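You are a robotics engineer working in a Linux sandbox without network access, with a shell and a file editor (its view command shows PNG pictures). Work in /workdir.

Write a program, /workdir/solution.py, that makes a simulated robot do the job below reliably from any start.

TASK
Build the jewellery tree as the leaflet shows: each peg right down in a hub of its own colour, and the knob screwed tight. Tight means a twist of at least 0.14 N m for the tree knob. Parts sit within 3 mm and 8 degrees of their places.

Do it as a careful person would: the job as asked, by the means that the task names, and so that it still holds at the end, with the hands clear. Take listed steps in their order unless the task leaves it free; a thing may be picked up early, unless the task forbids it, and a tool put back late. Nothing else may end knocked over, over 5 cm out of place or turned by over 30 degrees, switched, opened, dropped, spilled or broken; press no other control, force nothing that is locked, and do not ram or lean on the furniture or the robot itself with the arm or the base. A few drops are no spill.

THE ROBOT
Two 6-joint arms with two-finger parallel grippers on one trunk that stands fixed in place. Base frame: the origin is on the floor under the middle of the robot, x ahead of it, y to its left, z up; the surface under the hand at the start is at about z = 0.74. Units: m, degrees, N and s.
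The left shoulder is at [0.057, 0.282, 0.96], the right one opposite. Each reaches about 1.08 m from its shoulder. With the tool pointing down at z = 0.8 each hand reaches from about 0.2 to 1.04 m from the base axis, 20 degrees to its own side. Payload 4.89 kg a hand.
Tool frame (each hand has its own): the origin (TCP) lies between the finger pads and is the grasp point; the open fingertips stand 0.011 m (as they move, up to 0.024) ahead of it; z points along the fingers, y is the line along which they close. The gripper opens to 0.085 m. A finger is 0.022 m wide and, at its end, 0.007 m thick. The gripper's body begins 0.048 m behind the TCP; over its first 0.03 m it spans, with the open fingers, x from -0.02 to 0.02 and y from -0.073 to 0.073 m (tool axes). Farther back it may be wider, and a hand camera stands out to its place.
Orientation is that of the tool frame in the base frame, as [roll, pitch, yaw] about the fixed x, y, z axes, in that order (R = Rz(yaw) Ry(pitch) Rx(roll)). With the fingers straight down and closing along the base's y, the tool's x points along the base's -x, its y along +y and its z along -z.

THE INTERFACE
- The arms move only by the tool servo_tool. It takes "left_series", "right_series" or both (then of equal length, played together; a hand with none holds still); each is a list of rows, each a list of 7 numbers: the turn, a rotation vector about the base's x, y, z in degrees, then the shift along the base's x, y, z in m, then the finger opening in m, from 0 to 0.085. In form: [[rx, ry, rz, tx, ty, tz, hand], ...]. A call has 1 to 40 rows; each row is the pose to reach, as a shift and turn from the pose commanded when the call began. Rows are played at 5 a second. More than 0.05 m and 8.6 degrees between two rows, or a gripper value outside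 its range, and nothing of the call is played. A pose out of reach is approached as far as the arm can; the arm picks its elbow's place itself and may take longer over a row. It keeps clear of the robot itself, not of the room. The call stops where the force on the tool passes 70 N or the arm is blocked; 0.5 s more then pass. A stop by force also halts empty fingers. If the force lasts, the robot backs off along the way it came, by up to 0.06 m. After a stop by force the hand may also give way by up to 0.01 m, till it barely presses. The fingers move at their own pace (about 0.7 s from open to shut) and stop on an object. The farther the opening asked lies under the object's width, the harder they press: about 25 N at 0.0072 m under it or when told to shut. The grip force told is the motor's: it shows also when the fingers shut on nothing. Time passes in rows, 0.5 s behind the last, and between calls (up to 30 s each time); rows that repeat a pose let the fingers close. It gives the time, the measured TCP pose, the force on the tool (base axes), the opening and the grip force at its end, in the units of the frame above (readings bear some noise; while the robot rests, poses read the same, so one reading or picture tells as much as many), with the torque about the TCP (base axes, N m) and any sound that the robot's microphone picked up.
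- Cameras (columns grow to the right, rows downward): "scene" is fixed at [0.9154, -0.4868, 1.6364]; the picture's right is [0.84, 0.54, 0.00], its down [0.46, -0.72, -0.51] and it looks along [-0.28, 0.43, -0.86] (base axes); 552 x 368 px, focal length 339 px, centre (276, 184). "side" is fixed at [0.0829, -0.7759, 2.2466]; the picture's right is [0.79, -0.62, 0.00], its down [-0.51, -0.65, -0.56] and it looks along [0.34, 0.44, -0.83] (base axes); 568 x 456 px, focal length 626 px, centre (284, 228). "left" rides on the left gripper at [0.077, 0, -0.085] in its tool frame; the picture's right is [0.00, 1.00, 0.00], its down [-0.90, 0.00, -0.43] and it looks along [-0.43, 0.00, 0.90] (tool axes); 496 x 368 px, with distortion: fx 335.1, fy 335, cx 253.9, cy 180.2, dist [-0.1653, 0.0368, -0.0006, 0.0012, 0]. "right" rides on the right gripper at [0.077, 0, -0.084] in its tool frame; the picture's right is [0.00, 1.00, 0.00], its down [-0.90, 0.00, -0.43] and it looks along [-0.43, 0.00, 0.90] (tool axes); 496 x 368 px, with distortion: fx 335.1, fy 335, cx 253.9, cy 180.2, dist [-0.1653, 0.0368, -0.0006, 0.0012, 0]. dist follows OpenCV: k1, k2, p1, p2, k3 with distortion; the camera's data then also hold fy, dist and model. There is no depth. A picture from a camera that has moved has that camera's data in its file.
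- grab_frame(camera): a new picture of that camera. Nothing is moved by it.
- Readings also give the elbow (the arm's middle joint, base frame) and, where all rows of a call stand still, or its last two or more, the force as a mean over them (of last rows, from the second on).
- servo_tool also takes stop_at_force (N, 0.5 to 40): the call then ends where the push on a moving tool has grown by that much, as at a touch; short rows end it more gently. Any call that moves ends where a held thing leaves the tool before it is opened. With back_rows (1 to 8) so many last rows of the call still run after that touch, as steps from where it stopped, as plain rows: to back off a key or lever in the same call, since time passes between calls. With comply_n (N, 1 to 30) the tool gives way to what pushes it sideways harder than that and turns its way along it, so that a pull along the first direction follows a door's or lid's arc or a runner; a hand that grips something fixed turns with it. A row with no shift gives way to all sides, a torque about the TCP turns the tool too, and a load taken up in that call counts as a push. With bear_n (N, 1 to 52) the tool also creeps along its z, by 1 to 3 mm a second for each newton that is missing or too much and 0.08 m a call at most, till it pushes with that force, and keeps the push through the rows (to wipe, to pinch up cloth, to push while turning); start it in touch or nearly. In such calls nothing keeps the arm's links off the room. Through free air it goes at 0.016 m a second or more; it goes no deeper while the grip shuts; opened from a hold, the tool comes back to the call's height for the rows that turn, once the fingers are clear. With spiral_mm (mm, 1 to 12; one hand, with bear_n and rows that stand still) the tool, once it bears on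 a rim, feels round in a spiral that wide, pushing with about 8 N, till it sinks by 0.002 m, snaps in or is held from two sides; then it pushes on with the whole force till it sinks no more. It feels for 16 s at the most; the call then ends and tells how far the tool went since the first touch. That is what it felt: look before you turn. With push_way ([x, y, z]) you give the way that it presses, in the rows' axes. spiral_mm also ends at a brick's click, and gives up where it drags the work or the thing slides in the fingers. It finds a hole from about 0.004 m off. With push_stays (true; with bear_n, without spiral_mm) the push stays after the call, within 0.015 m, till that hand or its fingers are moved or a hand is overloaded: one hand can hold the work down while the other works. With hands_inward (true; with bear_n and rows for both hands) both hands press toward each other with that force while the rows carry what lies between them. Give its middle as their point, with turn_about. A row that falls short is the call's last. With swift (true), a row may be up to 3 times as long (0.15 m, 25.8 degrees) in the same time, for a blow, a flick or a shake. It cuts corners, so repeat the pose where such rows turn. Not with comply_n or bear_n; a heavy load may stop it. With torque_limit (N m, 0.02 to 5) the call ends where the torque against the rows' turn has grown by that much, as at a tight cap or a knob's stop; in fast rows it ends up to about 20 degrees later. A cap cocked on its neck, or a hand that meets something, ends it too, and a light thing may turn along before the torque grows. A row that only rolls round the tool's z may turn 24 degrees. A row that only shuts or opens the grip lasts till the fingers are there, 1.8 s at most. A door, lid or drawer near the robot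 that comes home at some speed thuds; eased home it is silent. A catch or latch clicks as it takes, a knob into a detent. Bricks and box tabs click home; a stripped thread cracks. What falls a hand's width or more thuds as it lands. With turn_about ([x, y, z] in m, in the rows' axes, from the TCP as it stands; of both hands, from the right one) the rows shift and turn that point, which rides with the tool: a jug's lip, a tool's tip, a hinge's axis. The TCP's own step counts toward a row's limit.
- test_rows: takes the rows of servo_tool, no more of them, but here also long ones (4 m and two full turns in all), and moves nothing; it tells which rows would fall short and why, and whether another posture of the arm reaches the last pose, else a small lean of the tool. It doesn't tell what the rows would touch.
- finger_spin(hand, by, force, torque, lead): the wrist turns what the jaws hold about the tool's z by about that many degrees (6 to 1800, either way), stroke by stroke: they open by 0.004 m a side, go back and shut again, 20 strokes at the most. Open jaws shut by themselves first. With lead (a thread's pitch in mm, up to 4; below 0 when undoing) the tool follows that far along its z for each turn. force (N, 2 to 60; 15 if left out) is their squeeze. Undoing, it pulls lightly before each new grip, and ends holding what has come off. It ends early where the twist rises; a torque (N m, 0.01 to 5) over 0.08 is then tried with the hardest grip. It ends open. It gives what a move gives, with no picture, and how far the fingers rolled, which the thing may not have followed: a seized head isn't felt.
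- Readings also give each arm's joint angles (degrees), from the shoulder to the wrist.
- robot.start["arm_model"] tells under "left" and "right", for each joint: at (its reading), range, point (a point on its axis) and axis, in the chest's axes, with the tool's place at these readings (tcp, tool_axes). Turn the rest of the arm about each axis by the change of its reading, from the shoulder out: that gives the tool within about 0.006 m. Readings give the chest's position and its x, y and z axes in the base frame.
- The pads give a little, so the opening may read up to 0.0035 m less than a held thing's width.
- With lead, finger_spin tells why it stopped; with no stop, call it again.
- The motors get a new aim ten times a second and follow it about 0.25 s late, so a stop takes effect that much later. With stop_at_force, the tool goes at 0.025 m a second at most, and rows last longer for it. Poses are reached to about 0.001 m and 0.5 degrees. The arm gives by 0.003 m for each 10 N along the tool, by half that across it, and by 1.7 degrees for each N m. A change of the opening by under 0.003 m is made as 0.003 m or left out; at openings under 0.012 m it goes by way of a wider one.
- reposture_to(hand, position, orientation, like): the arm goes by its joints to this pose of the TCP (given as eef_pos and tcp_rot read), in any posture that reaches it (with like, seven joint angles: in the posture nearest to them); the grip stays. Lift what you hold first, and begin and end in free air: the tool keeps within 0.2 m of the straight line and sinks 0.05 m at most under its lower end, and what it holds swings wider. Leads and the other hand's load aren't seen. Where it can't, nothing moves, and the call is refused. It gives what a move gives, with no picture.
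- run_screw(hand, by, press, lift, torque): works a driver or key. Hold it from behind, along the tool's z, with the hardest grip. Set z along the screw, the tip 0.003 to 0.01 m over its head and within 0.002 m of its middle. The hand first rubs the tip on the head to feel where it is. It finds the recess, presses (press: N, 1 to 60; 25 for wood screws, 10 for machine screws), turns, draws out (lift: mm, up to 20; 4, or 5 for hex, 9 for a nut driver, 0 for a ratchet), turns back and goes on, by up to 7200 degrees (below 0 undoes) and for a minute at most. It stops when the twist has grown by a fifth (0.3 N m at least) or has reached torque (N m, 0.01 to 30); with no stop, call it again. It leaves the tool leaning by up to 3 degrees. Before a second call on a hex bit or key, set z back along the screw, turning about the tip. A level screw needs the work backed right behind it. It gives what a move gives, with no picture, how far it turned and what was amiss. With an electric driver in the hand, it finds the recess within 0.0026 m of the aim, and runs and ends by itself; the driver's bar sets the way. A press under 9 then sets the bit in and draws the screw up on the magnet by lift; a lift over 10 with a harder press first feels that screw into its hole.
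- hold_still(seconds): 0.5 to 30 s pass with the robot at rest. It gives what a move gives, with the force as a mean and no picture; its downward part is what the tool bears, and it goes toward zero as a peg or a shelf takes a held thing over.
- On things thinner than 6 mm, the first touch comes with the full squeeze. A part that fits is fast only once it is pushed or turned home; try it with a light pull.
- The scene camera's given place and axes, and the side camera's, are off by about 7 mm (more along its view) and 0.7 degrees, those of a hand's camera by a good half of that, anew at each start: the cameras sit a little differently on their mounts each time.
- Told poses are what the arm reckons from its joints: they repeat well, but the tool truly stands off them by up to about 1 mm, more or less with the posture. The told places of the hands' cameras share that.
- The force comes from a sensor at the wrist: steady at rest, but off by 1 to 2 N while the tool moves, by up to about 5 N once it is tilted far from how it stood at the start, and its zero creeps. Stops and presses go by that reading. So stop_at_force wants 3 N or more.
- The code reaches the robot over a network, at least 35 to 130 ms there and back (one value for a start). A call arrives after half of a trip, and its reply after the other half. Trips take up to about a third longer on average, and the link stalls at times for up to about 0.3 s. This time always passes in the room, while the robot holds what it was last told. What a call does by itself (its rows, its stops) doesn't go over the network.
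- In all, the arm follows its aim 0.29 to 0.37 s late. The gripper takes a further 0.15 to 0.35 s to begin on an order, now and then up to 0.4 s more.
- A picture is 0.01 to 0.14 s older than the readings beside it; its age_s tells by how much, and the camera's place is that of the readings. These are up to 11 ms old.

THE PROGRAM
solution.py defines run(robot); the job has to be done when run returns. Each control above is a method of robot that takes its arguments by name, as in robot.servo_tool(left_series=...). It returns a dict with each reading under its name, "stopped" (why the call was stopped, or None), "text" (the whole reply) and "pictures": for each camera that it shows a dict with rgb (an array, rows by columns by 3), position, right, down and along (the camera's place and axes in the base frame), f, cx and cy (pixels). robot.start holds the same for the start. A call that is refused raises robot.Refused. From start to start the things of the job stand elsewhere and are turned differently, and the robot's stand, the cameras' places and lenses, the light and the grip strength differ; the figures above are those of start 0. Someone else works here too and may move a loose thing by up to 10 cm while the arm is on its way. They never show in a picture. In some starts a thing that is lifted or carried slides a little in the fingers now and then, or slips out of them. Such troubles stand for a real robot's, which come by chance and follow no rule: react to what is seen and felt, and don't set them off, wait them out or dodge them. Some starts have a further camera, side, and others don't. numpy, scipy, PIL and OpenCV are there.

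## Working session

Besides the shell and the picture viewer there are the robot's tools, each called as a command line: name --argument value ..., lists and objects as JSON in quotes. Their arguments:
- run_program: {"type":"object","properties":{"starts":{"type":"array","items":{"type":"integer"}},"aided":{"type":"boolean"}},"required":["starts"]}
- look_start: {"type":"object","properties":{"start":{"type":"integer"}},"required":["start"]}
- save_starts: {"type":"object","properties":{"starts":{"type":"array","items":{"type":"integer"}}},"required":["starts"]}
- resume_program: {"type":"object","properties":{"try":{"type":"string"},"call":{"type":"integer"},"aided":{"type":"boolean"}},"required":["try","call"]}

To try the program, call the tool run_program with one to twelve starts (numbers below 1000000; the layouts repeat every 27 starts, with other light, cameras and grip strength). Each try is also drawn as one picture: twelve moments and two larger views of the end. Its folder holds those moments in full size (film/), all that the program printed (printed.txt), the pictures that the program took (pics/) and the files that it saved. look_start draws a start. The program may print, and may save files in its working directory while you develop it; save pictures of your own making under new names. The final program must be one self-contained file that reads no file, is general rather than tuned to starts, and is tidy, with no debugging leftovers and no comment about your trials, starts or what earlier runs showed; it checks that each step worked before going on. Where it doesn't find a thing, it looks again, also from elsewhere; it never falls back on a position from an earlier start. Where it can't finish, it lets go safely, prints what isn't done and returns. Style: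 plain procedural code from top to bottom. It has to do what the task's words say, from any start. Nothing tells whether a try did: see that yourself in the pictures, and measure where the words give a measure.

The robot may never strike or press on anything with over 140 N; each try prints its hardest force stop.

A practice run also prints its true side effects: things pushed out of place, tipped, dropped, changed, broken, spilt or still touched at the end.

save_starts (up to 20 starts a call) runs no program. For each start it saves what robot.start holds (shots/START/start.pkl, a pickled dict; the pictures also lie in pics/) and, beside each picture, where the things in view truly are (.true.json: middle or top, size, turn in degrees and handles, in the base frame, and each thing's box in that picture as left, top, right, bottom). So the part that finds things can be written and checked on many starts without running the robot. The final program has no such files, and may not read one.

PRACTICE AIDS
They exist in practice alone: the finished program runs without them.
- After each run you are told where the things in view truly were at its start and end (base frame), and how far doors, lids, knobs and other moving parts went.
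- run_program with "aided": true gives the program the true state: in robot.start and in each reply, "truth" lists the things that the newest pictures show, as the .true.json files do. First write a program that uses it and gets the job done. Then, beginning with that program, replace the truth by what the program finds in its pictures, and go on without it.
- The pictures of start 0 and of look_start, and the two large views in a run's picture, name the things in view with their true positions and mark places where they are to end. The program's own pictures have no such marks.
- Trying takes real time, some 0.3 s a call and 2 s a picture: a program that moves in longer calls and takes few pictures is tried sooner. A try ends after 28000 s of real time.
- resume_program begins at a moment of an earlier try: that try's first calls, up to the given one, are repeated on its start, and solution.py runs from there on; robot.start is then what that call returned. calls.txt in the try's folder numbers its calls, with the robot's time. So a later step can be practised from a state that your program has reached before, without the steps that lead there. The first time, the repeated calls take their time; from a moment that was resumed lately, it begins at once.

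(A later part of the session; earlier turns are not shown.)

```bash
cd /workdir && wc -l src/*.py && cat src/p9a_actions.py
```

```text
  212 src/p1_geometry.py
  106 src/p2_shapes.py
  101 src/p3_arm.py
  245 src/p4_motion.py
  212 src/p5_pictures.py
  189 src/p6_finding.py
  264 src/p7_looking.py
  257 src/p8_planning.py
  334 src/p9a_actions.py
  129 src/p9b_main.py
 2049 total


# ---------------------------------------------------------------- handling parts

SIDE_STIFFNESS = 5000.0                                 # N/m, of the arm
ON_STUD, ON_SQUARE = 0.01, 0.021                        # under the rod's top
ROD_STOPS = (0.03, 0.08, 0.16)
HUB_SPINS = [0] * 4 + [way * spin for spin in range(5, 50, 5) for way in (1, -1)]
PROUD = 0.0018                                          # a part that stands out farther is not right down
FIRM_PUSH = 18.0                                        # more than any peg's friction in its socket
TIGHT = (0.2, 0.17)                                     # N m: the twist asked for, and the least that will do


def rest_force(hand):
    play(hand, [arms[hand]['pose']] * 3)
    return arms[hand]['force']


def let_go(hand, place, pose):
    """Opens the fingers on a part that now rests so, and draws the hand back."""
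    part, arms[hand]['held'] = arms[hand]['held'], None
    part.update(place=place, pose=pose)
    set_fingers(hand, LOOSE_GAP[family(part['kind'])])
    glide(hand, backed(arms[hand]['pose'], HOVER), 0.012)


def grasp(hand, thing, own):
    """Closes in on a thing from just behind it and grips it. Tells whether it is held."""
    arm, sort, tool = arms[hand], family(thing['kind']), thing['pose'] @ own
    glide(hand, backed(tool, 0.03), 0.015)
    blocked = glide(hand, tool, 0.005, stop_at_force=4 if sort == 'foot' else 6)
    if not blocked:
        settle_at(hand, tool, 0.0008)
        off = inverse(arm['pose']) @ tool
        set_fingers(hand, 0.0)
    note('grip', thing['kind'], hand, blocked, arm['gap'], arm['force'], link['squeeze'][hand], own[:3, 3] * 1000, own[:3, 2], save=True)
    if blocked or abs(arm['gap'] - WIDTH[sort]) > 0.004:
        print(f'No good grip on the {thing["kind"]}; looking again.')
        thing.setdefault('failed grips', []).append(tool)
        set_fingers(hand, LOOSE_GAP[sort])
        glide(hand, backed(tool, HOVER))
        return False
    slip = nudge(np.r_[off[:3, 3] * (1, 0, 1), turn_of(off[:3, :3]) * Y])
    thing['place'] = 'tree' if sort == 'foot' else hand
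    thing.update({'taken by': hand, 'taken at': tool, 'in hand': slip @ inverse(own)})
    arm['held'] = thing
    return True


def pick(hand, thing, pose, own):
    """Takes a thing off the table, unless a last look shows that it has been moved. Tells whether it is held."""
    thing['pose'] = pose
    arms[hand]['opening'] = LOOSE_GAP[family(thing['kind'])]
    travel(hand, backed(pose @ own, HOVER))
    unseen = missing(thing['kind'])
    if still_there(take_view(hand), thing) and grasp(hand, thing, own):
        glide(hand, shifted(thing['taken at'], 0.04 * Z), 0.008)
        return True
    if missing(thing['kind']) > unseen:
        print(f'The {thing["kind"]} is not where it was; looking for it.')
        survey()
    return False


def put_down(hand, tool):
    """Lowers the held part from above this pose of the tool until the table bears it, and lets go."""
    arm, part = arms[hand], arms[hand]['held']
    if not glide(hand, shifted(tool, 0.008 * Z), 0.004, rest=1, stop_at_force=6):
        glide(hand, shifted(tool, -0.002 * Z), 0.001, stop_at_force=4)
    for _ in range(30):
        if arm['force'][2] < -5 and (arm['pose'] - tool)[2, 3] > -0.008:
            play(hand, [shifted(arm['pose'], -0.002 * Z)] * 3)
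    note('put', part['kind'], (arm['pose'] - tool)[:3, 3] * 1000, arm['force'])
    let_go(hand, *(('tree', part['pose']) if part['kind'] == 'foot' else ('table', tool @ part['in hand'])))


def put_back(hand):
    """Returns the held part to where it was taken, to be taken otherwise. Without a way there, sets it down where it is."""
    part = arms[hand]['held']
    tool, b = part['taken at'], shape_beads(part['kind'])
    part.setdefault('failed grips', []).append(tool)
    rows = None if part['kind'] == 'foot' else find_path(hand, shifted(tool, 0.04 * Z))
    if rows:
        play(hand, rows)
    else:
        lowest = (apply(arms[hand]['pose'] @ part['in hand'], b[:, :3])[:, 2] - b[:, 3]).min()
        tool = shifted(arms[hand]['pose'], (TABLE - lowest) * Z)
    put_down(hand, tool)


def shift(take, place):
    hand, thing = take[:2]
    if pick(*take):
        tool = place @ inverse(thing['in hand'])
        travel(hand, shifted(tool, 0.04 * Z))
        put_down(hand, tool)


def fetch(kind):
    """Takes a part so that it can be brought to its place, shifting it first if need be. Gives the hand."""
    for _ in range(8):
        useful = useful_grips(kind)
        take = best_fetch(loose(kind), useful)
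        if take and pick(*take):
            return take[0]
        if not take:
            move = next(filter(None, (best_shift(t, lambda t: best_fetch([t], useful)) for t in loose(kind))), None)
            if not move:
                break
            shift(*move)
    for thing in loose(kind):
        look_closely(thing)
    raise Trouble(f'no {kind} can be taken' if loose(kind) else f'no {kind} is in sight')


def move_foot(hand, own, site, lift):
    """Carries the foot upright by its rod, unless a last look shows that it has been moved."""
    foot = the('foot')
    before = foot['pose']
    arms[hand]['opening'] = LOOSE_GAP['foot']
    travel(hand, backed(before @ own, HOVER))
    if measure_tree([take_view(hand)], foot) and norm((foot['pose'] - before)[:3, 3]) < 0.008:
        move_tree(foot, before)
        if grasp(hand, foot, own):
            glide(hand, shifted(before @ own, lift * Z), 0.005, rest=1)
            glide(hand, shifted(site @ own, lift * Z), 0.008, rest=2, stop_at_force=10)
            put_down(hand, shifted(arms[hand]['pose'], -lift * Z))


def line_up(hand, avoid):
    """Measures the held part and its seat from two sides and brings it to the entrance. Gives socket, spin and seat."""
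    part = arms[hand]['held']
    kind, anchor = part['kind'], anchor_for(part['kind'])

    def entry():
        seat = seat_for(kind, slot, spin, anchor['pose'])
        return shifted(seat @ inverse(part['in hand']), entrance(kind, seat)), seat

    for _ in range(3):
        cost, slot, spin = best_seat(hand, kind, part['in hand'], avoid)
        if cost == np.inf:
            raise Trouble(f'the {kind} cannot reach its place as it is held')
        views = []
        for pose in sorted(sighting_poses(kind, entry()[0]), key=lambda T: norm((T - arms[hand]['pose'])[:3, 3])):
            travel(hand, pose)
            views.append(take_view(hand))
        slid = measure_held(views, hand, trust_tilt=not avoid)
        if not measure_tree(views, the('yellow hub') if kind == 'knob' else anchor):
            find_foot(views)
            raise Trouble('the tree is not where it was')
        if slid < 0.008:
            break
    tool, seat = entry()
    travel(hand, shifted(tool, 0.012 * seat[:3, 2]))
    settle_at(hand, tool, 0.0004)
    note('entry', kind, hand, slot, spin, cost, slid * 1000)
    return slot, spin, seat


def thread(hand, seat):
    """Lowers the held part down the rod, turning a hub until it takes the square. Tells whether it rests on the stack."""
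    arm, part, sort = arms[hand], arms[hand]['held'], family(arms[hand]['held']['kind'])
    zero, drop, aside, spin = rest_force(hand), TABLE + ROD_TOP - seat[2, 3], np.zeros(3), 0

    def tool_at(depth, spin):
        return shifted(seat @ frame(turn(Z, spin)) @ inverse(part['in hand']), aside + (drop - depth) * Z)

    def lower(depth, step, most):
        """Goes down to this depth and gives way there to the rod's push. Tells whether the way was free."""
        for _ in range(5):
            stuck = glide(hand, tool_at(depth, spin), step, rest=2, stop_at_force=most)
            push = arm['force'] - zero
            note('thread', depth, spin, stuck, (arm['pose'] - tool_at(depth, spin))[:3, 3] * 1000, push, aside * 1000)
            aside[:2] += (arm['pose'] - tool_at(depth, spin))[:2, 3] + push[:2] / SIDE_STIFFNESS
            if stuck or push[2] > 0.7 * most:
                return False
            if norm(push[:2]) < 1.2:
                break
        return True

    if not lower(ON_STUD, 0.002, 6):
        return False
    for trial in HUB_SPINS if sort == 'hub' else [0] * 6:
        way = [tool_at(depth, trial) for depth in (0, drop / 2, drop)] + [backed(tool_at(drop, trial), HOVER)]
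        if trial and strain(hand, np.array([way]), LOOSE_GAP[sort])[0] == np.inf:
            continue
        if trial != spin:
            play(hand, [tool_at(ON_STUD, s) for s in np.linspace(spin, trial, 2 + abs(trial - spin) // 3)])
        spin = trial
        if lower(ON_SQUARE, 0.001, 6):
            break
        glide(hand, tool_at(ON_STUD, spin), 0.004, rest=1)
    else:
        return False
    if not all(lower(depth, 0.005, 10) for depth in [d for d in ROD_STOPS if d < drop - 0.009] + [drop - 0.006]):
        return False
    landed = glide(hand, tool_at(drop + 0.007, spin), 0.001, stop_at_force=5)
    note('landed', landed, (arm['pose'] - tool_at(drop, spin))[:3, 3] * 1000, arm['force'] - zero)
    if landed:
        let_go(hand, 'tree', seat)
    if landed and spin:
        move_tree(part, seat @ frame(turn(Z, spin)))
    return landed


def relieve(hand, zero):
    """Gives way until the tool bears next to nothing."""
    for _ in range(6):
        push = arms[hand]['force'] - zero
        if norm(push) < 1.5:
            return
        play(hand, [shifted(arms[hand]['pose'], push / 3500)] * 3)


def shove(hand, by, way, origin, zero):
    """A short step along a way. Gives how far past the origin the tool then is, and how hard it pushes."""
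    play(hand, [shifted(arms[hand]['pose'], by * way)] * 3)
    note('', (arms[hand]['pose'] - origin)[:3, 3] @ way * 1000, (zero - arms[hand]['force']) @ way, norm(np.cross(zero - arms[hand]['force'], way)), same=True)
    return (arms[hand]['pose'] - origin)[:3, 3] @ way, (zero - arms[hand]['force']) @ way


def anchored(hand, outward, zero):
    """Whether the held peg is in its socket: drawn back a little, it still resists a step down across its axis."""
    relieve(hand, zero)
    across, origin = unit(outward * outward[2] - Z), arms[hand]['pose']
    steps = ((0.002, outward), (0.005, across), (-0.005, across), (-0.002, outward))
    pushes = [shove(hand, by, way, origin, zero)[1] for by, way in steps]
    note('anchored', pushes)
    return pushes[1] > 2


def press(hand, seat):
    """Pushes the held peg down its socket until it is felt to bottom. Tells whether it went in."""
    zero, outward = rest_force(hand), seat[:3, 2]
    mouth = shifted(seat @ inverse(arms[hand]['held']['in hand']), SOCKET_DEPTH * outward)
    step = functools.partial(shove, hand, way=-outward, origin=mouth, zero=zero)

    def press_on(depth, push, friction):
        while push < 24 and depth < SOCKET_DEPTH + 0.007 and (depth < SOCKET_DEPTH - 0.001 or push < friction + 5):
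            depth, push = step(0.002)
        note('pressed', friction, depth * 1000, push)
        return depth > SOCKET_DEPTH - 0.003 and push > friction + 3

    depth, push = step(0.004)
    while depth < 0.0045 and push < 7.5:
        depth, push = step(0.0015)
    if depth < 0.003 and not anchored(hand, outward, zero):         # it bears on the rim
        return False
    while depth < 0.012 and push < 22:
        depth, push = step(min(0.004, 0.014 - depth))
    if push < 1.5 or not press_on(depth, push, friction=push):
        if not anchored(hand, outward, zero):
            return False
        press_on(*step(0.002), friction=push)
    relieve(hand, zero)
    let_go(hand, 'tree', seat)
    return True


def push_home(peg):
    """Takes a peg that stands proud by its shaft and presses it down its socket."""
    take = best_fetch([peg], [(grip[4], hand, grip) for grip in GRIPS['peg'] if grip[4] is not None for hand in HANDS])
    if not take:
        raise Trouble(f'a {peg["kind"]} stands proud where no hand reaches it')
    hand, _, pose, own = take
    arms[hand]['opening'] = LOOSE_GAP['peg']
    travel(hand, backed(pose @ own, HOVER))
    if not grasp(hand, peg, own):
        return
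    try:
        zero, origin, depth, push = rest_force(hand), arms[hand]['pose'], 0, 0
        while push < FIRM_PUSH and depth < peg['proud'] + 0.01:
            depth, push = shove(hand, 0.002, -pose[:3, 2], origin, zero)
        note('pushed home', peg['proud'] * 1000, depth * 1000, push)
        relieve(hand, zero)
    finally:
        if arms[hand]['held']:
            let_go(hand, 'tree', pose)


def spin_knob(hand, degrees, **torque):
    """Turns the knob stroke by stroke. Gives how far the fingers rolled, and why they stopped."""
    lead = math.copysign(1000 * THREAD_PITCH, degrees)
    reply = link['robot'].finger_spin(hand=hand, by=degrees, force=15, lead=lead, **torque)
    take_readings(reply)
    note('spin', arms[hand]['pose'][:3, 3] * 1000, arms[hand]['force'], arms[hand]['gap'], {k: v for k, v in reply.items() if not k.startswith(('left', 'right', 'chest', 'truth', 'text', 'pictures'))})
    return abs(reply.get('fingers rolled', 0)), reply['stopped'] or ''


def tighten(hand, needed):
    """Turns the knob on, by about so many degrees, until it is tight. Tells whether it is."""
    rolled, tight = 0, False
    while not tight and rolled < needed + 2500:
        more, why = spin_knob(hand, 1800, torque=TIGHT[0] if rolled < needed + 500 else TIGHT[1])
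        tight = 'rose to the torque' in why
        rolled += more if tight else max(more, 400)
    return tight and rolled > needed - 1200


def screw(hand, seat):
    """Sets the held knob on the stud and turns it tight. Where that fails, undoes it. Tells whether it is on."""
    arm, knob = arms[hand], arms[hand]['held']
    tool = seat @ inverse(knob['in hand'])
    touched = glide(hand, shifted(tool, 0.004 * Z), 0.001, stop_at_force=4)
    note('knob touch', touched, (arm['pose'] - tool)[:3, 3] * 1000, arm['force'], arm['joints'])
    if not touched:
        return False
    knob['tight'] = tighten(hand, 360 * (arm['pose'] - tool)[2, 3] / THREAD_PITCH)
    for _ in range(0 if knob['tight'] else 5):
        spin_knob(hand, -1800)
        if abs(arm['gap'] - WIDTH['knob']) < 0.004:                 # it has come off and is held
            return False
    let_go(hand, 'tree', seat)
    return True


def mount(hand):
    """Brings the held part to its place. Where it catches, backs out and measures again."""
    part, tried = arms[hand]['held'], []
    bring_home = dict(peg=press, knob=screw).get(family(part['kind']), thread)
    for _ in range(3):
        part['slot'], spin, seat = line_up(hand, tried)
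        entry, outward = arms[hand]['pose'], seat[:3, 2]
        try:
            if bring_home(hand, seat):
                return
        finally:
            if part['place'] != 'tree':
                depth = (entry - arms[hand]['pose'])[:3, 3] @ outward
                glide(hand, shifted(arms[hand]['pose'], (depth + 0.012) * outward), 0.005)
        print(f'The {part["kind"]} caught; lining it up again.')
        note('CAUGHT', part['kind'], save=True)
        tried.append((part['slot'], spin))
    raise Trouble(f'the {part["kind"]} does not go into its place')
```

```bash
cd /workdir && cat dev/e37.py && cat build.sh && cat dev/note.py
```

```text
def resume(robot, name):
    link.update(robot=robot, busy='right')
    T, M, link['worktop'] = _pk.load(open(f'/workdir/tmp/{name}.pkl', 'rb'))
    things[:] = T
    for hand in HANDS:
        arms[hand] = {'hand': hand, 'held': None, 'opening': robot.start[hand + '_finger_gap'], 'mount error': M[hand]}
    take_readings(robot.start)
_tr2 = take_readings
def take_readings(reply):
    _tr2(reply)
    for h in HANDS: arms[h]['torque'] = np.array(reply[h + '_wrist_torque'])
def push_home(peg):
    take = best_fetch([peg], [(grip[4], hand, grip) for grip in GRIPS['peg'] if grip[4] is not None for hand in HANDS])
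    hand, _, pose, own = take
    arm = arms[hand]
    arm['opening'] = LOOSE_GAP['peg']
    travel(hand, backed(pose @ own, HOVER))
    if not grasp(hand, peg, own):
        return
    zero, origin, depth, push = rest_force(hand), arm['pose'], 0, 0
    t0 = arm['torque']; out = pose[:3, 2]; side = unit(np.cross(Z, out)); up = np.cross(out, side)
    centre = apply(pose, (0, 0, 0.005))
    def show(tag):
        F = arm['force'] - zero; M = arm['torque'] - t0 + np.cross(arm['pose'][:3, 3] - centre, F)
        d = (arm['pose'] - origin)[:3, 3]
        print(tag, 'd %.1f up %.1f | push %.1f up %.1f side %.1f | M bend %.2f yaw %.2f twist %.2f' % (-d @ out * 1000, d @ up * 1000, F @ out, F @ up, F @ side, M @ side, M @ up, M @ out))
        return F @ out
    at = 0
    for k in range(16):
        want = 0 if k < 2 else 7 * (-1) ** k
        spun = [pose @ frame(turn(Z, (want - at) * f)) @ inverse(pose) @ arm['pose'] for f in (0.33, 0.67, 1, 1, 1)]
        by = np.clip((16 - push) / 2500, 0, 0.002)
        play(hand, [shifted(T, -by * out) for T in spun]); at = want
        push = show(str(want))
    play(hand, [pose @ frame(turn(Z, -at * f)) @ inverse(pose) @ arm['pose'] for f in (0.5, 1, 1, 1)])
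    show('back')
    relieve(hand, zero)
    show('relieved')
    let_go(hand, 'tree', pose)
def run(robot):
    resume(robot, 's141')
    look_at_tree()
    pegs = fitted('yellow peg')
    print([(p['slot'], round(p['proud'] * 1000, 1), middle(p)) for p in pegs], the('foot')['pose'][:2, 3])
    push_home(max(pegs, key=lambda p: p['proud']))
    look_at_tree()
    print([(p['slot'], round(p['proud'] * 1000, 1)) for p in fitted('yellow peg')], the('foot')['pose'][:2, 3])
#!/bin/bash
cd /workdir
if [ "$1" = final ]; then cat src/p*.py | grep -v '^ *note(' > solution.py; else cat src/p*.py dev/note.py $1 > solution.py; fi
python -c "import solution"


import pickle as _pk
np.set_printoptions(precision=2,suppress=True,linewidth=250)
_N=[0]
def _fmt(a):
    if isinstance(a,(float,np.floating)): return '%.4g'%a
    if isinstance(a,(list,tuple)): return '('+' '.join(_fmt(x) for x in a)+')'
    if isinstance(a,np.ndarray): return '['+' '.join(_fmt(round(float(x),2 if np.abs(a).max()>1.3 else 4)) for x in a.ravel())+']'
    return str(a)
def _bare(t): return {k:v for k,v in t.items() if k!='view'}
def note(*a,view=None,show=(),save=False,same=False):
    tag=''
    if same:
        open('log.txt','a').write('%.1f:%.1f/%.0f '%a[1:]); return
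    if view is not None or save:
        _N[0]+=1; tag='#%03d'%_N[0]
        views=[] if view is None else view if isinstance(view,list) else [view]
        state=dict(things=[_bare(t) for t in things],show=[i for s in show for i,t in enumerate(things) if t is s],link={k:v for k,v in link.items() if k!='robot'},
                   arms={h:{k:(v if k!='held' else None) for k,v in arms[h].items()} for h in HANDS},
                   views=[{k:v for k,v in w.items() if k not in('rgb','planes')} for w in views])
        _pk.dump(state,open('n%03d.pkl'%_N[0],'wb'))
    with open('log.txt','a') as f: f.write(' '.join(_fmt(x) for x in a)+' '+tag+'\n')
_mv=make_view
def make_view(hand,picture):
    v=_mv(hand,picture); v['png']=cv2.imencode('.png',np.asarray(picture['rgb'],np.uint8))[1]; return v
_tr=take_readings
def take_readings(reply):
    _tr(reply); link['calls']=link.get('calls',0)+1; link['time']=reply.get('time_s'); link['squeeze']={h:reply[h+'_grasp_force'] for h in HANDS}
_ti=Trouble.__init__
def _init(self,m): _ti(self,m); note('TROUBLE',m,link.get('time'),save=True)
Trouble.__init__=_init
```

```bash
cd /workdir && cat src/p9b_main.py && cat src/p7_looking.py
```

```text
# ---------------------------------------------------------------- the job

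def site_foot(reach):
    """Moves the foot within this reach of both shoulders, unless it stands well."""
    for _ in range(3):
        move = best_foot_move(reach)
        if not move:
            return
        move_foot(*move)
        look_at_tree()


def clear_site():
    """Shifts the parts that the pegs would put out of reach."""
    rod = the('foot')['pose'][:2, 3]
    for thing in [t for t in things if t['place'] == 'table' and family(t['kind']) in ('spacer', 'hub', 'knob')]:
        if any(thing is t for t in things) and norm(middle(thing)[:2] - rod) < 0.2 and not stays_handy(thing):
            move = best_shift(thing, stays_handy)
            if move:
                shift(*move)


def add(kind, count):
    """Puts parts of a kind on the tree until it has so many."""
    while len(fitted(kind)) < count:
        note('step', kind, link['time'], save=True)
        mount(fetch(kind))


def check_tier(colour):
    """Sees that the hub has its four pegs, each right down."""
    add(colour + ' peg', 4)
    for _ in range(3):
        look_at_tree()
        pegs = fitted(colour + ' peg')
        if len(pegs) < 4:
            raise Trouble(f'the {colour} hub has only {len(pegs)} pegs')
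        if all(peg['proud'] < PROUD for peg in pegs):
            return
        for peg in pegs:
            if peg['proud'] >= PROUD:
                print(f'A {colour} peg stands {1000 * peg["proud"]:.0f} mm proud; pushing it home.')
                push_home(peg)
    raise Trouble(f'a {colour} peg is not right down')


def check_knob():
    """Sees that the knob is tight and sits down on the topmost hub, and turns it on where it doesn't."""
    add('knob', 1)
    knob = the('knob')
    hand = knob['taken by']
    for _ in range(3):
        arms[hand]['opening'] = LOOSE_GAP['knob']
        gap = measure_knob(hand)
        if gap < PROUD and knob['tight']:
            return
        print('The knob is not tight down; turning it on.')
        tool = knob['pose'] @ inverse(knob['in hand'])
        travel(hand, backed(tool, HOVER))
        glide(hand, tool, 0.005, rest=1, stop_at_force=5)
        knob['tight'] = tighten(hand, 360 * gap / THREAD_PITCH)
        glide(hand, backed(arms[hand]['pose'], HOVER))
    raise Trouble('the knob is not tight down')


def empty_hands():
    for hand in HANDS:
        if arms[hand]['held']:
            put_back(hand)


def persist(step, *args):
    """Does a step. After each mishap, empties the hands, finds everything anew and tries again."""
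    for attempt in range(8):
        try:
            if attempt:
                empty_hands()
                survey()
            return step(*args)
        except (Trouble, link['robot'].Refused) as trouble:
            print(f'Mishap: {trouble}.')
    raise Trouble('too many mishaps in one step')


def build():
    first_survey()
    note('things', save=True)
    persist(look_at_tree)
    persist(site_foot, LONG_REACH)
    persist(add, 'dish', 1)
    for tier, colour in enumerate(TIERS):
        persist(add, 'spacer', tier + 1)
        persist(add, colour + ' hub', 1)
        if tier == 0:
            persist(site_foot, EASY_REACH)
        persist(clear_site)
        for count in range(4):
            persist(add, colour + ' peg', count + 1)
        persist(check_tier, colour)
    persist(check_knob)


def park(hand):
    try:
        if arms[hand]['held']:
            put_back(hand)
        arms[hand]['opening'] = OPEN
        travel(hand, PARKED[hand])
    except (Trouble, link['robot'].Refused) as trouble:
        print(f'The {hand} arm is not parked: {trouble}.')


def run(robot):
    link.update(robot=robot, busy='left')
    for hand in HANDS:
        arms[hand] = {'hand': hand, 'held': None, 'opening': OPEN, 'mount error': np.zeros(6)}
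    take_readings(robot.start)
    try:
        for hand in HANDS:
            glide(hand, shifted(arms[hand]['pose'], (1.11 - arms[hand]['pose'][2, 3]) * Z), 0.03)
        build()
        print('The tree is built.')
    except (Trouble, robot.Refused) as trouble:
        left = [kind for k, kind in enumerate(STEPS) if len(fitted(kind)) <= STEPS[:k].count(kind)]
        print(f'Stopped: {trouble}. Not done: {", ".join(left) or "the last check"}.')
    park(link['busy'])
    note('end', link['time'], link['calls'], save=True)
# ---------------------------------------------------------------- looking

CAMERA, CAMERA_DIP = np.array([0.077, 0.0, -0.085]), 25.5       # in the tool frame
OVERVIEWS = ((0.58, -0.38, 0, -15), (0.76, -0.33, 0, -2), (0.74, -0.15, 0, 22),         # x, y, yaw and pitch
             (0.8, -0.04, -70, -10), (0.58, -0.22, 80, -15))
OVERVIEW_SHIFTS = ((0, 0), (0.05, 0.07), (-0.06, -0.08))
KNOWN_PLACE = np.diag([0.003, 0.003, 0.0005, 0.2, 0.2, 4])
GOOD_FIT, FAIR_FIT = 0.65, 0.5


def viewpoint(target, R, away):
    """The tool pose with these axes whose camera has the target in the middle of its picture."""
    return frame(R, target - R @ (CAMERA + away * turn(Y, -CAMERA_DIP) @ Z))


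def overviews(shift):
    """Pictures of the whole table from high above it."""
    views = []
    for hand, (x, y, yaw, pitch) in itertools.product(HANDS, OVERVIEWS):
        R = pointing(yaw, pitch)
        pose = mirrored(hand, frame(R, (*(np.add((x, y), shift) - (R @ CAMERA)[:2]), 1.085)))
        arms[hand]['opening'] = OPEN
        if clearance(hand, joints_for(hand, pose), OPEN)[0] > 0.005:
            travel(hand, pose)
            views.append(take_view(hand))
    return views


def first_survey():
    """Calibrates the cameras and finds the leaflet, the racks and all parts."""
    views = []
    for shift in OVERVIEW_SHIFTS:
        things.clear()
        furniture[:] = [block((0.75, 0, 0.87), (0.35, 0.6, 0.145))]         # whatever may stand on the table
        views += overviews(shift)
        furniture.clear()
        calibrate(views)
        things.append(leaflet_guess(views))
        for kind in KIT:
            find(views, kind)
            if family(kind) == 'peg':
                place_rack(kind.split()[0])
        if not any(map(missing, KIT)):
            fit(views, [t for t in things if t['kind'] in KIT], ON_TABLE, (3, 2, 2), calibrate=True)
            the('foot')['place'] = 'tree'
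            spread = [apply(t['pose'], shape_beads(t['kind'])[:, :3]) for t in things if t['kind'] != 'leaflet']
            link['worktop'] = cv2.convexHull(np.float32(np.concatenate(spread)[:, :2]))
            return
    raise Trouble('not found: ' + ', '.join(filter(missing, KIT)))


def survey():
    """Finds the tree, what is on it and the loose parts anew."""
    views = []
    for shift in OVERVIEW_SHIFTS:
        views += overviews(shift)
        if not find_foot(views):
            continue
        look_at_tree()
        for thing in [t for t in things if t['place'] == 'table' and t['kind'] in KIT]:
            fit(views, [thing], KNOWN_PLACE, (4, 2.5, 2))
            if rate(views, thing) < GOOD_FIT:
                forget(thing)
        if next_part() and family(next_part()) not in ('peg', 'knob') and missing(next_part()):
            find_on_rod(views, next_part())
        for kind in filter(missing, KIT):
            find(views, kind, anywhere=True)
        for colour in TIERS:
            place_rack(colour)
        note('survey', [(t['kind'], t['score'], middle(t), t['pose'][2, 2], 'propped' in t) for t in things if 'view' in t and t['view'] is not None and any(t['view'] is v for v in views)], list(filter(missing, KIT)), view=views)
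        if not any(map(missing, KIT)):
            return


def look_closely(thing):
    """Finds a loose thing anew, from close by and from several sides."""
    views = []
    for yaw in (-80, 0, 80):
        pose = viewpoint(middle(thing), pointing(yaw), 0.26)
        cost, hand = min((strain(hand, pose[None, None], OPEN)[0] + 0.3 * (hand != link['busy']), hand) for hand in HANDS)
        if cost < np.inf:
            arms[hand]['opening'] = OPEN
            travel(hand, pose)
            views.append(take_view(hand))
    forget(thing)
    find(views, thing['kind'], anywhere=True)
    note('closely', [(t['kind'], t['score'], middle(t)) for t in loose(thing['kind'])], view=views)


def find_on_rod(views, kind):
    """Takes note of a part that has slid down the rod to its place by itself."""
    part = dict(kind=kind, place='tree', pose=seat_for(kind, 0, 0, the('foot')['pose']))
    fit(views, [part], np.diag([0.001, 0.001, 0.001, 0.2, 0.2, 2]), (3, 2, 2))
    note('on rod', kind, agreement(views, part), evidence(views, part))
    if agreement(views, part)[0] > GOOD_FIT:
        things.append(part)


def measure_tree(views, part, spins=(0,), least=GOOD_FIT):
    """Measures the foot or a hub from close by, from each of these turns. Tells whether it shows near where it was."""
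    before, trials = part['pose'], []
    slack = np.diag([0.005, 0.005, 0.001, 0.1, 0.1, 0.2] if part['kind'] == 'foot' else [0.005, 0.005, 0.001, 0.5, 0.5, 4])
    for spin in spins:
        part['pose'] = before @ frame(turn(Z, spin))
        fit(views, [part], slack, (14, 9, 6, 4, 2.5, 2))
        trials.append((*evidence(views, part), part['pose'], middle(part)))
    _, score, seen, centre = max(trials, key=lambda trial: trial[0])
    note(part.update(pose=seen) or 'tree', part['kind'], (seen - before)[:3, 3] * 1000, turn_of(seen[:3, :3] @ before[:3, :3].T), score, view=views, show=[part])
    part['pose'] = before
    if score > least:
        move_tree(part, frame(seen[:3, :3], centre))
        if part['kind'] != 'foot':
            part['pose'] = seen
    return score > least


def find_foot(views):
    """Measures the foot where it was, or else wherever the views show it. Tells whether they do."""
    foot = the('foot')
    before = foot['pose']
    if measure_tree(views, foot):
        return True
    for guess in foot_guess(views):
        move_tree(foot, frame(before[:3, :3], guess['pose'][:3, 3]))
        if measure_tree(views, foot):
            return True
    move_tree(foot, before)
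    return False


def view_from_above(height, upright):
    """A picture straight down the rod, if it can be with this bearing along the picture's columns."""
    top, yaws = apply(the('foot')['pose'], (0, 0, ROD_TOP)), np.arange(-180, 180, 15)
    poses = np.array([viewpoint(top, pointing(upright + yaw, -CAMERA_DIP), height) for yaw in yaws])
    skew = 2 * np.sin(np.radians(yaws)) ** 2
    costs = {hand: strain(hand, poses[:, None], OPEN) + 0.3 * (hand != link['busy']) + skew for hand in HANDS}
    hand = min(HANDS, key=lambda h: costs[h].min())
    arms[hand]['opening'] = OPEN
    travel(hand, poses[costs[hand].argmin()])
    return take_view(hand)


def measure_square(view):
    """The rod's square end tells where its top is and how the tree is turned."""
    foot, trials = the('foot'), []
    for spin in (-30, 0, 30):
        square = dict(kind='square', pose=foot['pose'] @ frame(turn(Z, spin), ROD_SHOULDER * Z))
        for reaches in ((6, 4, 2), (2, 2, 2)):
            fit([view], [square], np.diag([0.002, 0.002, 0.001, 0.1, 0.1, 15]), reaches)
        trials.append((agreement([view], square)[0], square['pose']))
    score, seen = max(trials, key=lambda trial: trial[0])
    spin = twist(seen, foot['pose'], 90)
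    note('square', score, seen[:2, 3], spin, bearing(seen[:3, 0]))
    if score > 0.96:
        move_tree(foot, frame(turn(Z, spin) @ foot['pose'][:3, :3], seen[:3, 3]))


def measure_socket(views, hub, slot):
    """The peg that the views show in a socket, with how far it stands proud; None where there is none."""
    colour = hub['kind'].split()[0]
    mouth, trials = hub['pose'] @ socket(colour, slot), []
    slack = np.zeros((6, 5))
    slack[:3, :3], slack[3:, 3:] = mouth[:3, :3] * (0.0006, 0.0006, 0.002), mouth[:3, :2]
    for proud in np.arange(0, SOCKET_DEPTH, 0.003):
        peg = dict(kind=colour + ' peg', place='tree', slot=slot, pose=mouth @ frame(p=(proud - SOCKET_DEPTH) * Z))
        fit(views, [peg], slack, (6, 4, 2.5, 2))
        trials.append({**peg, 'proud': (inverse(mouth) @ peg['pose'])[2, 3] + SOCKET_DEPTH})
    peg = max(trials, key=lambda t: evidence(views, t)[0])
    note('socket', colour, slot, peg['proud'] * 1000, agreement(views, peg), evidence(views, peg), turn_of((inverse(mouth) @ peg['pose'])[:3, :3]))
    return peg if agreement(views, peg)[0] > FAIR_FIT else None


def register(view, thing):
    """Shifts a view sideways until it shows a thing just where that is known to be."""
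    known = thing['pose']
    fit([view], [thing], np.diag([0.002, 0.002, 0.0001, 0.01, 0.01, 0.01]))
    view['told'] = shifted(view['told'], (known - thing['pose'])[:3, 3])
    note('register', (known - thing['pose'])[:3, 3] * 1000)
    thing['pose'] = known


def top_hub():
    return next((hub for colour in TIERS[::-1] for hub in fitted(colour + ' hub')), None)


def look_at_tree():
    """Measures the rod from above, and sees which sockets of the topmost hub have their pegs."""
    foot, hub = the('foot'), top_hub()
    colour = hub and hub['kind'].split()[0]
    height = 0.17 if colour == 'yellow' else 0.14
    for attempt in range(4):
        upright, before = bearing(foot['pose'][:3, 0]) + SOCKET_BEARING.get(colour, 0), foot['pose']
        view = view_from_above(height + 0.02 * attempt, upright)
        if find_foot([view]):
            measure_square(view)
            if norm((foot['pose'] - before)[:3, 3]) < 0.008:
                break
    else:
        raise Trouble('the foot is not to be seen')
    if hub and not fitted('knob'):
        if not measure_tree([view], hub, spins=(0, -15, 15, -30, 30, 45), least=FAIR_FIT):
            raise Trouble(f'the {hub["kind"]} is not to be seen on the rod')
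        views = [view, view_from_above(height, bearing(foot['pose'][:3, 0]) + SOCKET_BEARING[colour] + 90)]
        register(views[1], hub)
        forget(*fitted(colour + ' peg'))
        things.extend(filter(None, [measure_socket(views, hub, slot) for slot in range(4)]))
        note('tier', view=views, show=fitted(colour + ' peg'))


def measure_knob(hand):
    """Looks at the knob from two sides. Gives the gap between it and the topmost hub."""
    knob, hub, views = the('knob'), top_hub(), []
    for pose in sighting_poses('knob', knob['pose'] @ inverse(knob['in hand'])):
        travel(hand, shifted(pose, 0.016 * Z))
        views.append(take_view(hand))
    if not measure_tree(views, hub, least=FAIR_FIT):
        raise Trouble('the tree is not where it was')
    score = fit_well(views, knob, np.diag([0.001, 0.001, 0.003, 0.5, 0.5, 0.1]))
    note('knob', ((knob['pose'] - hub['pose'])[2, 3] - HEIGHT['hub']) * 1000, score, view=views, show=[knob, hub])
    if score < FAIR_FIT:
        forget(knob)
        raise Trouble('the knob is not to be seen on the rod')
    return (knob['pose'] - hub['pose'])[2, 3] - HEIGHT['hub']


def measure_held(views, hand, trust_tilt):
    """Measures how the part really sits in the fingers, working in the tool's frame. Gives how far it has slid."""
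    held = arms[hand]['held']
    views = [{**view, 'told': inverse(view['tool']) @ view['told'], 'tool': np.eye(4)} for view in views]
    before = held['in hand']
    stubby = family(held['kind']) in ('spacer', 'hub')              # these hardly show a tilt
    for tilt in (0.1, 3) if trust_tilt and stubby else (3,):
        held['pose'] = before
        slack = np.c_[np.diag([0.002, 0.001, 0.002, 0.5, tilt, 0.5]), np.r_[0, 0, 0, 2 * before[:3, 2]]]
        score = fit_well(views, held, slack)
        note('held', held['kind'], tilt, (held['pose'] - before)[:3, 3] * 1000, turn_of(held['pose'][:3, :3] @ before[:3, :3].T), score, view=views, show=[held])
        if score > GOOD_FIT:
            held['in hand'] = held['pose']
            break
    carry_along(hand)
    if score <= GOOD_FIT:
        raise Trouble(f'the {held["kind"]} sits askew in the fingers')
    return norm((held['in hand'] - before)[:3, 3]) + 0.08 * norm((held['in hand'] - before)[:3, 2])


def still_there(view, thing):
    """Refits a loose thing, and with a peg the rack under it. Where it has gone, searches the picture for it."""
    centre = middle(thing)
    note('', 0., 0., 0., same=True) if not (before := thing['pose']).any() else None
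    score = fit_well([view], thing, KNOWN_PLACE)
    note('look', thing['kind'], (thing['pose'] - before)[:3, 3] * 1000, turn_of(thing['pose'][:3, :3] @ before[:3, :3].T), score, view=view, show=[thing])
    if score < GOOD_FIT:
        forget(thing)
        find([view], thing['kind'])
        return False
    for rack in [t for t in things if family(t['kind']) == 'rack']:
        back = inverse(rack['pose'])
        load = [t for t in things if t['place'] == 'table' and (np.abs(apply(back, middle(t))[:2]) < (0.02, 0.08)).all()]
        if racked(thing) and any(t is thing for t in load):
            for rider in [t for t in load if t is not thing]:
                rider['pose'] = shifted(rider['pose'], (middle(thing) - centre) * (1, 1, 0))
    return norm(middle(thing) - centre) < 0.008
```

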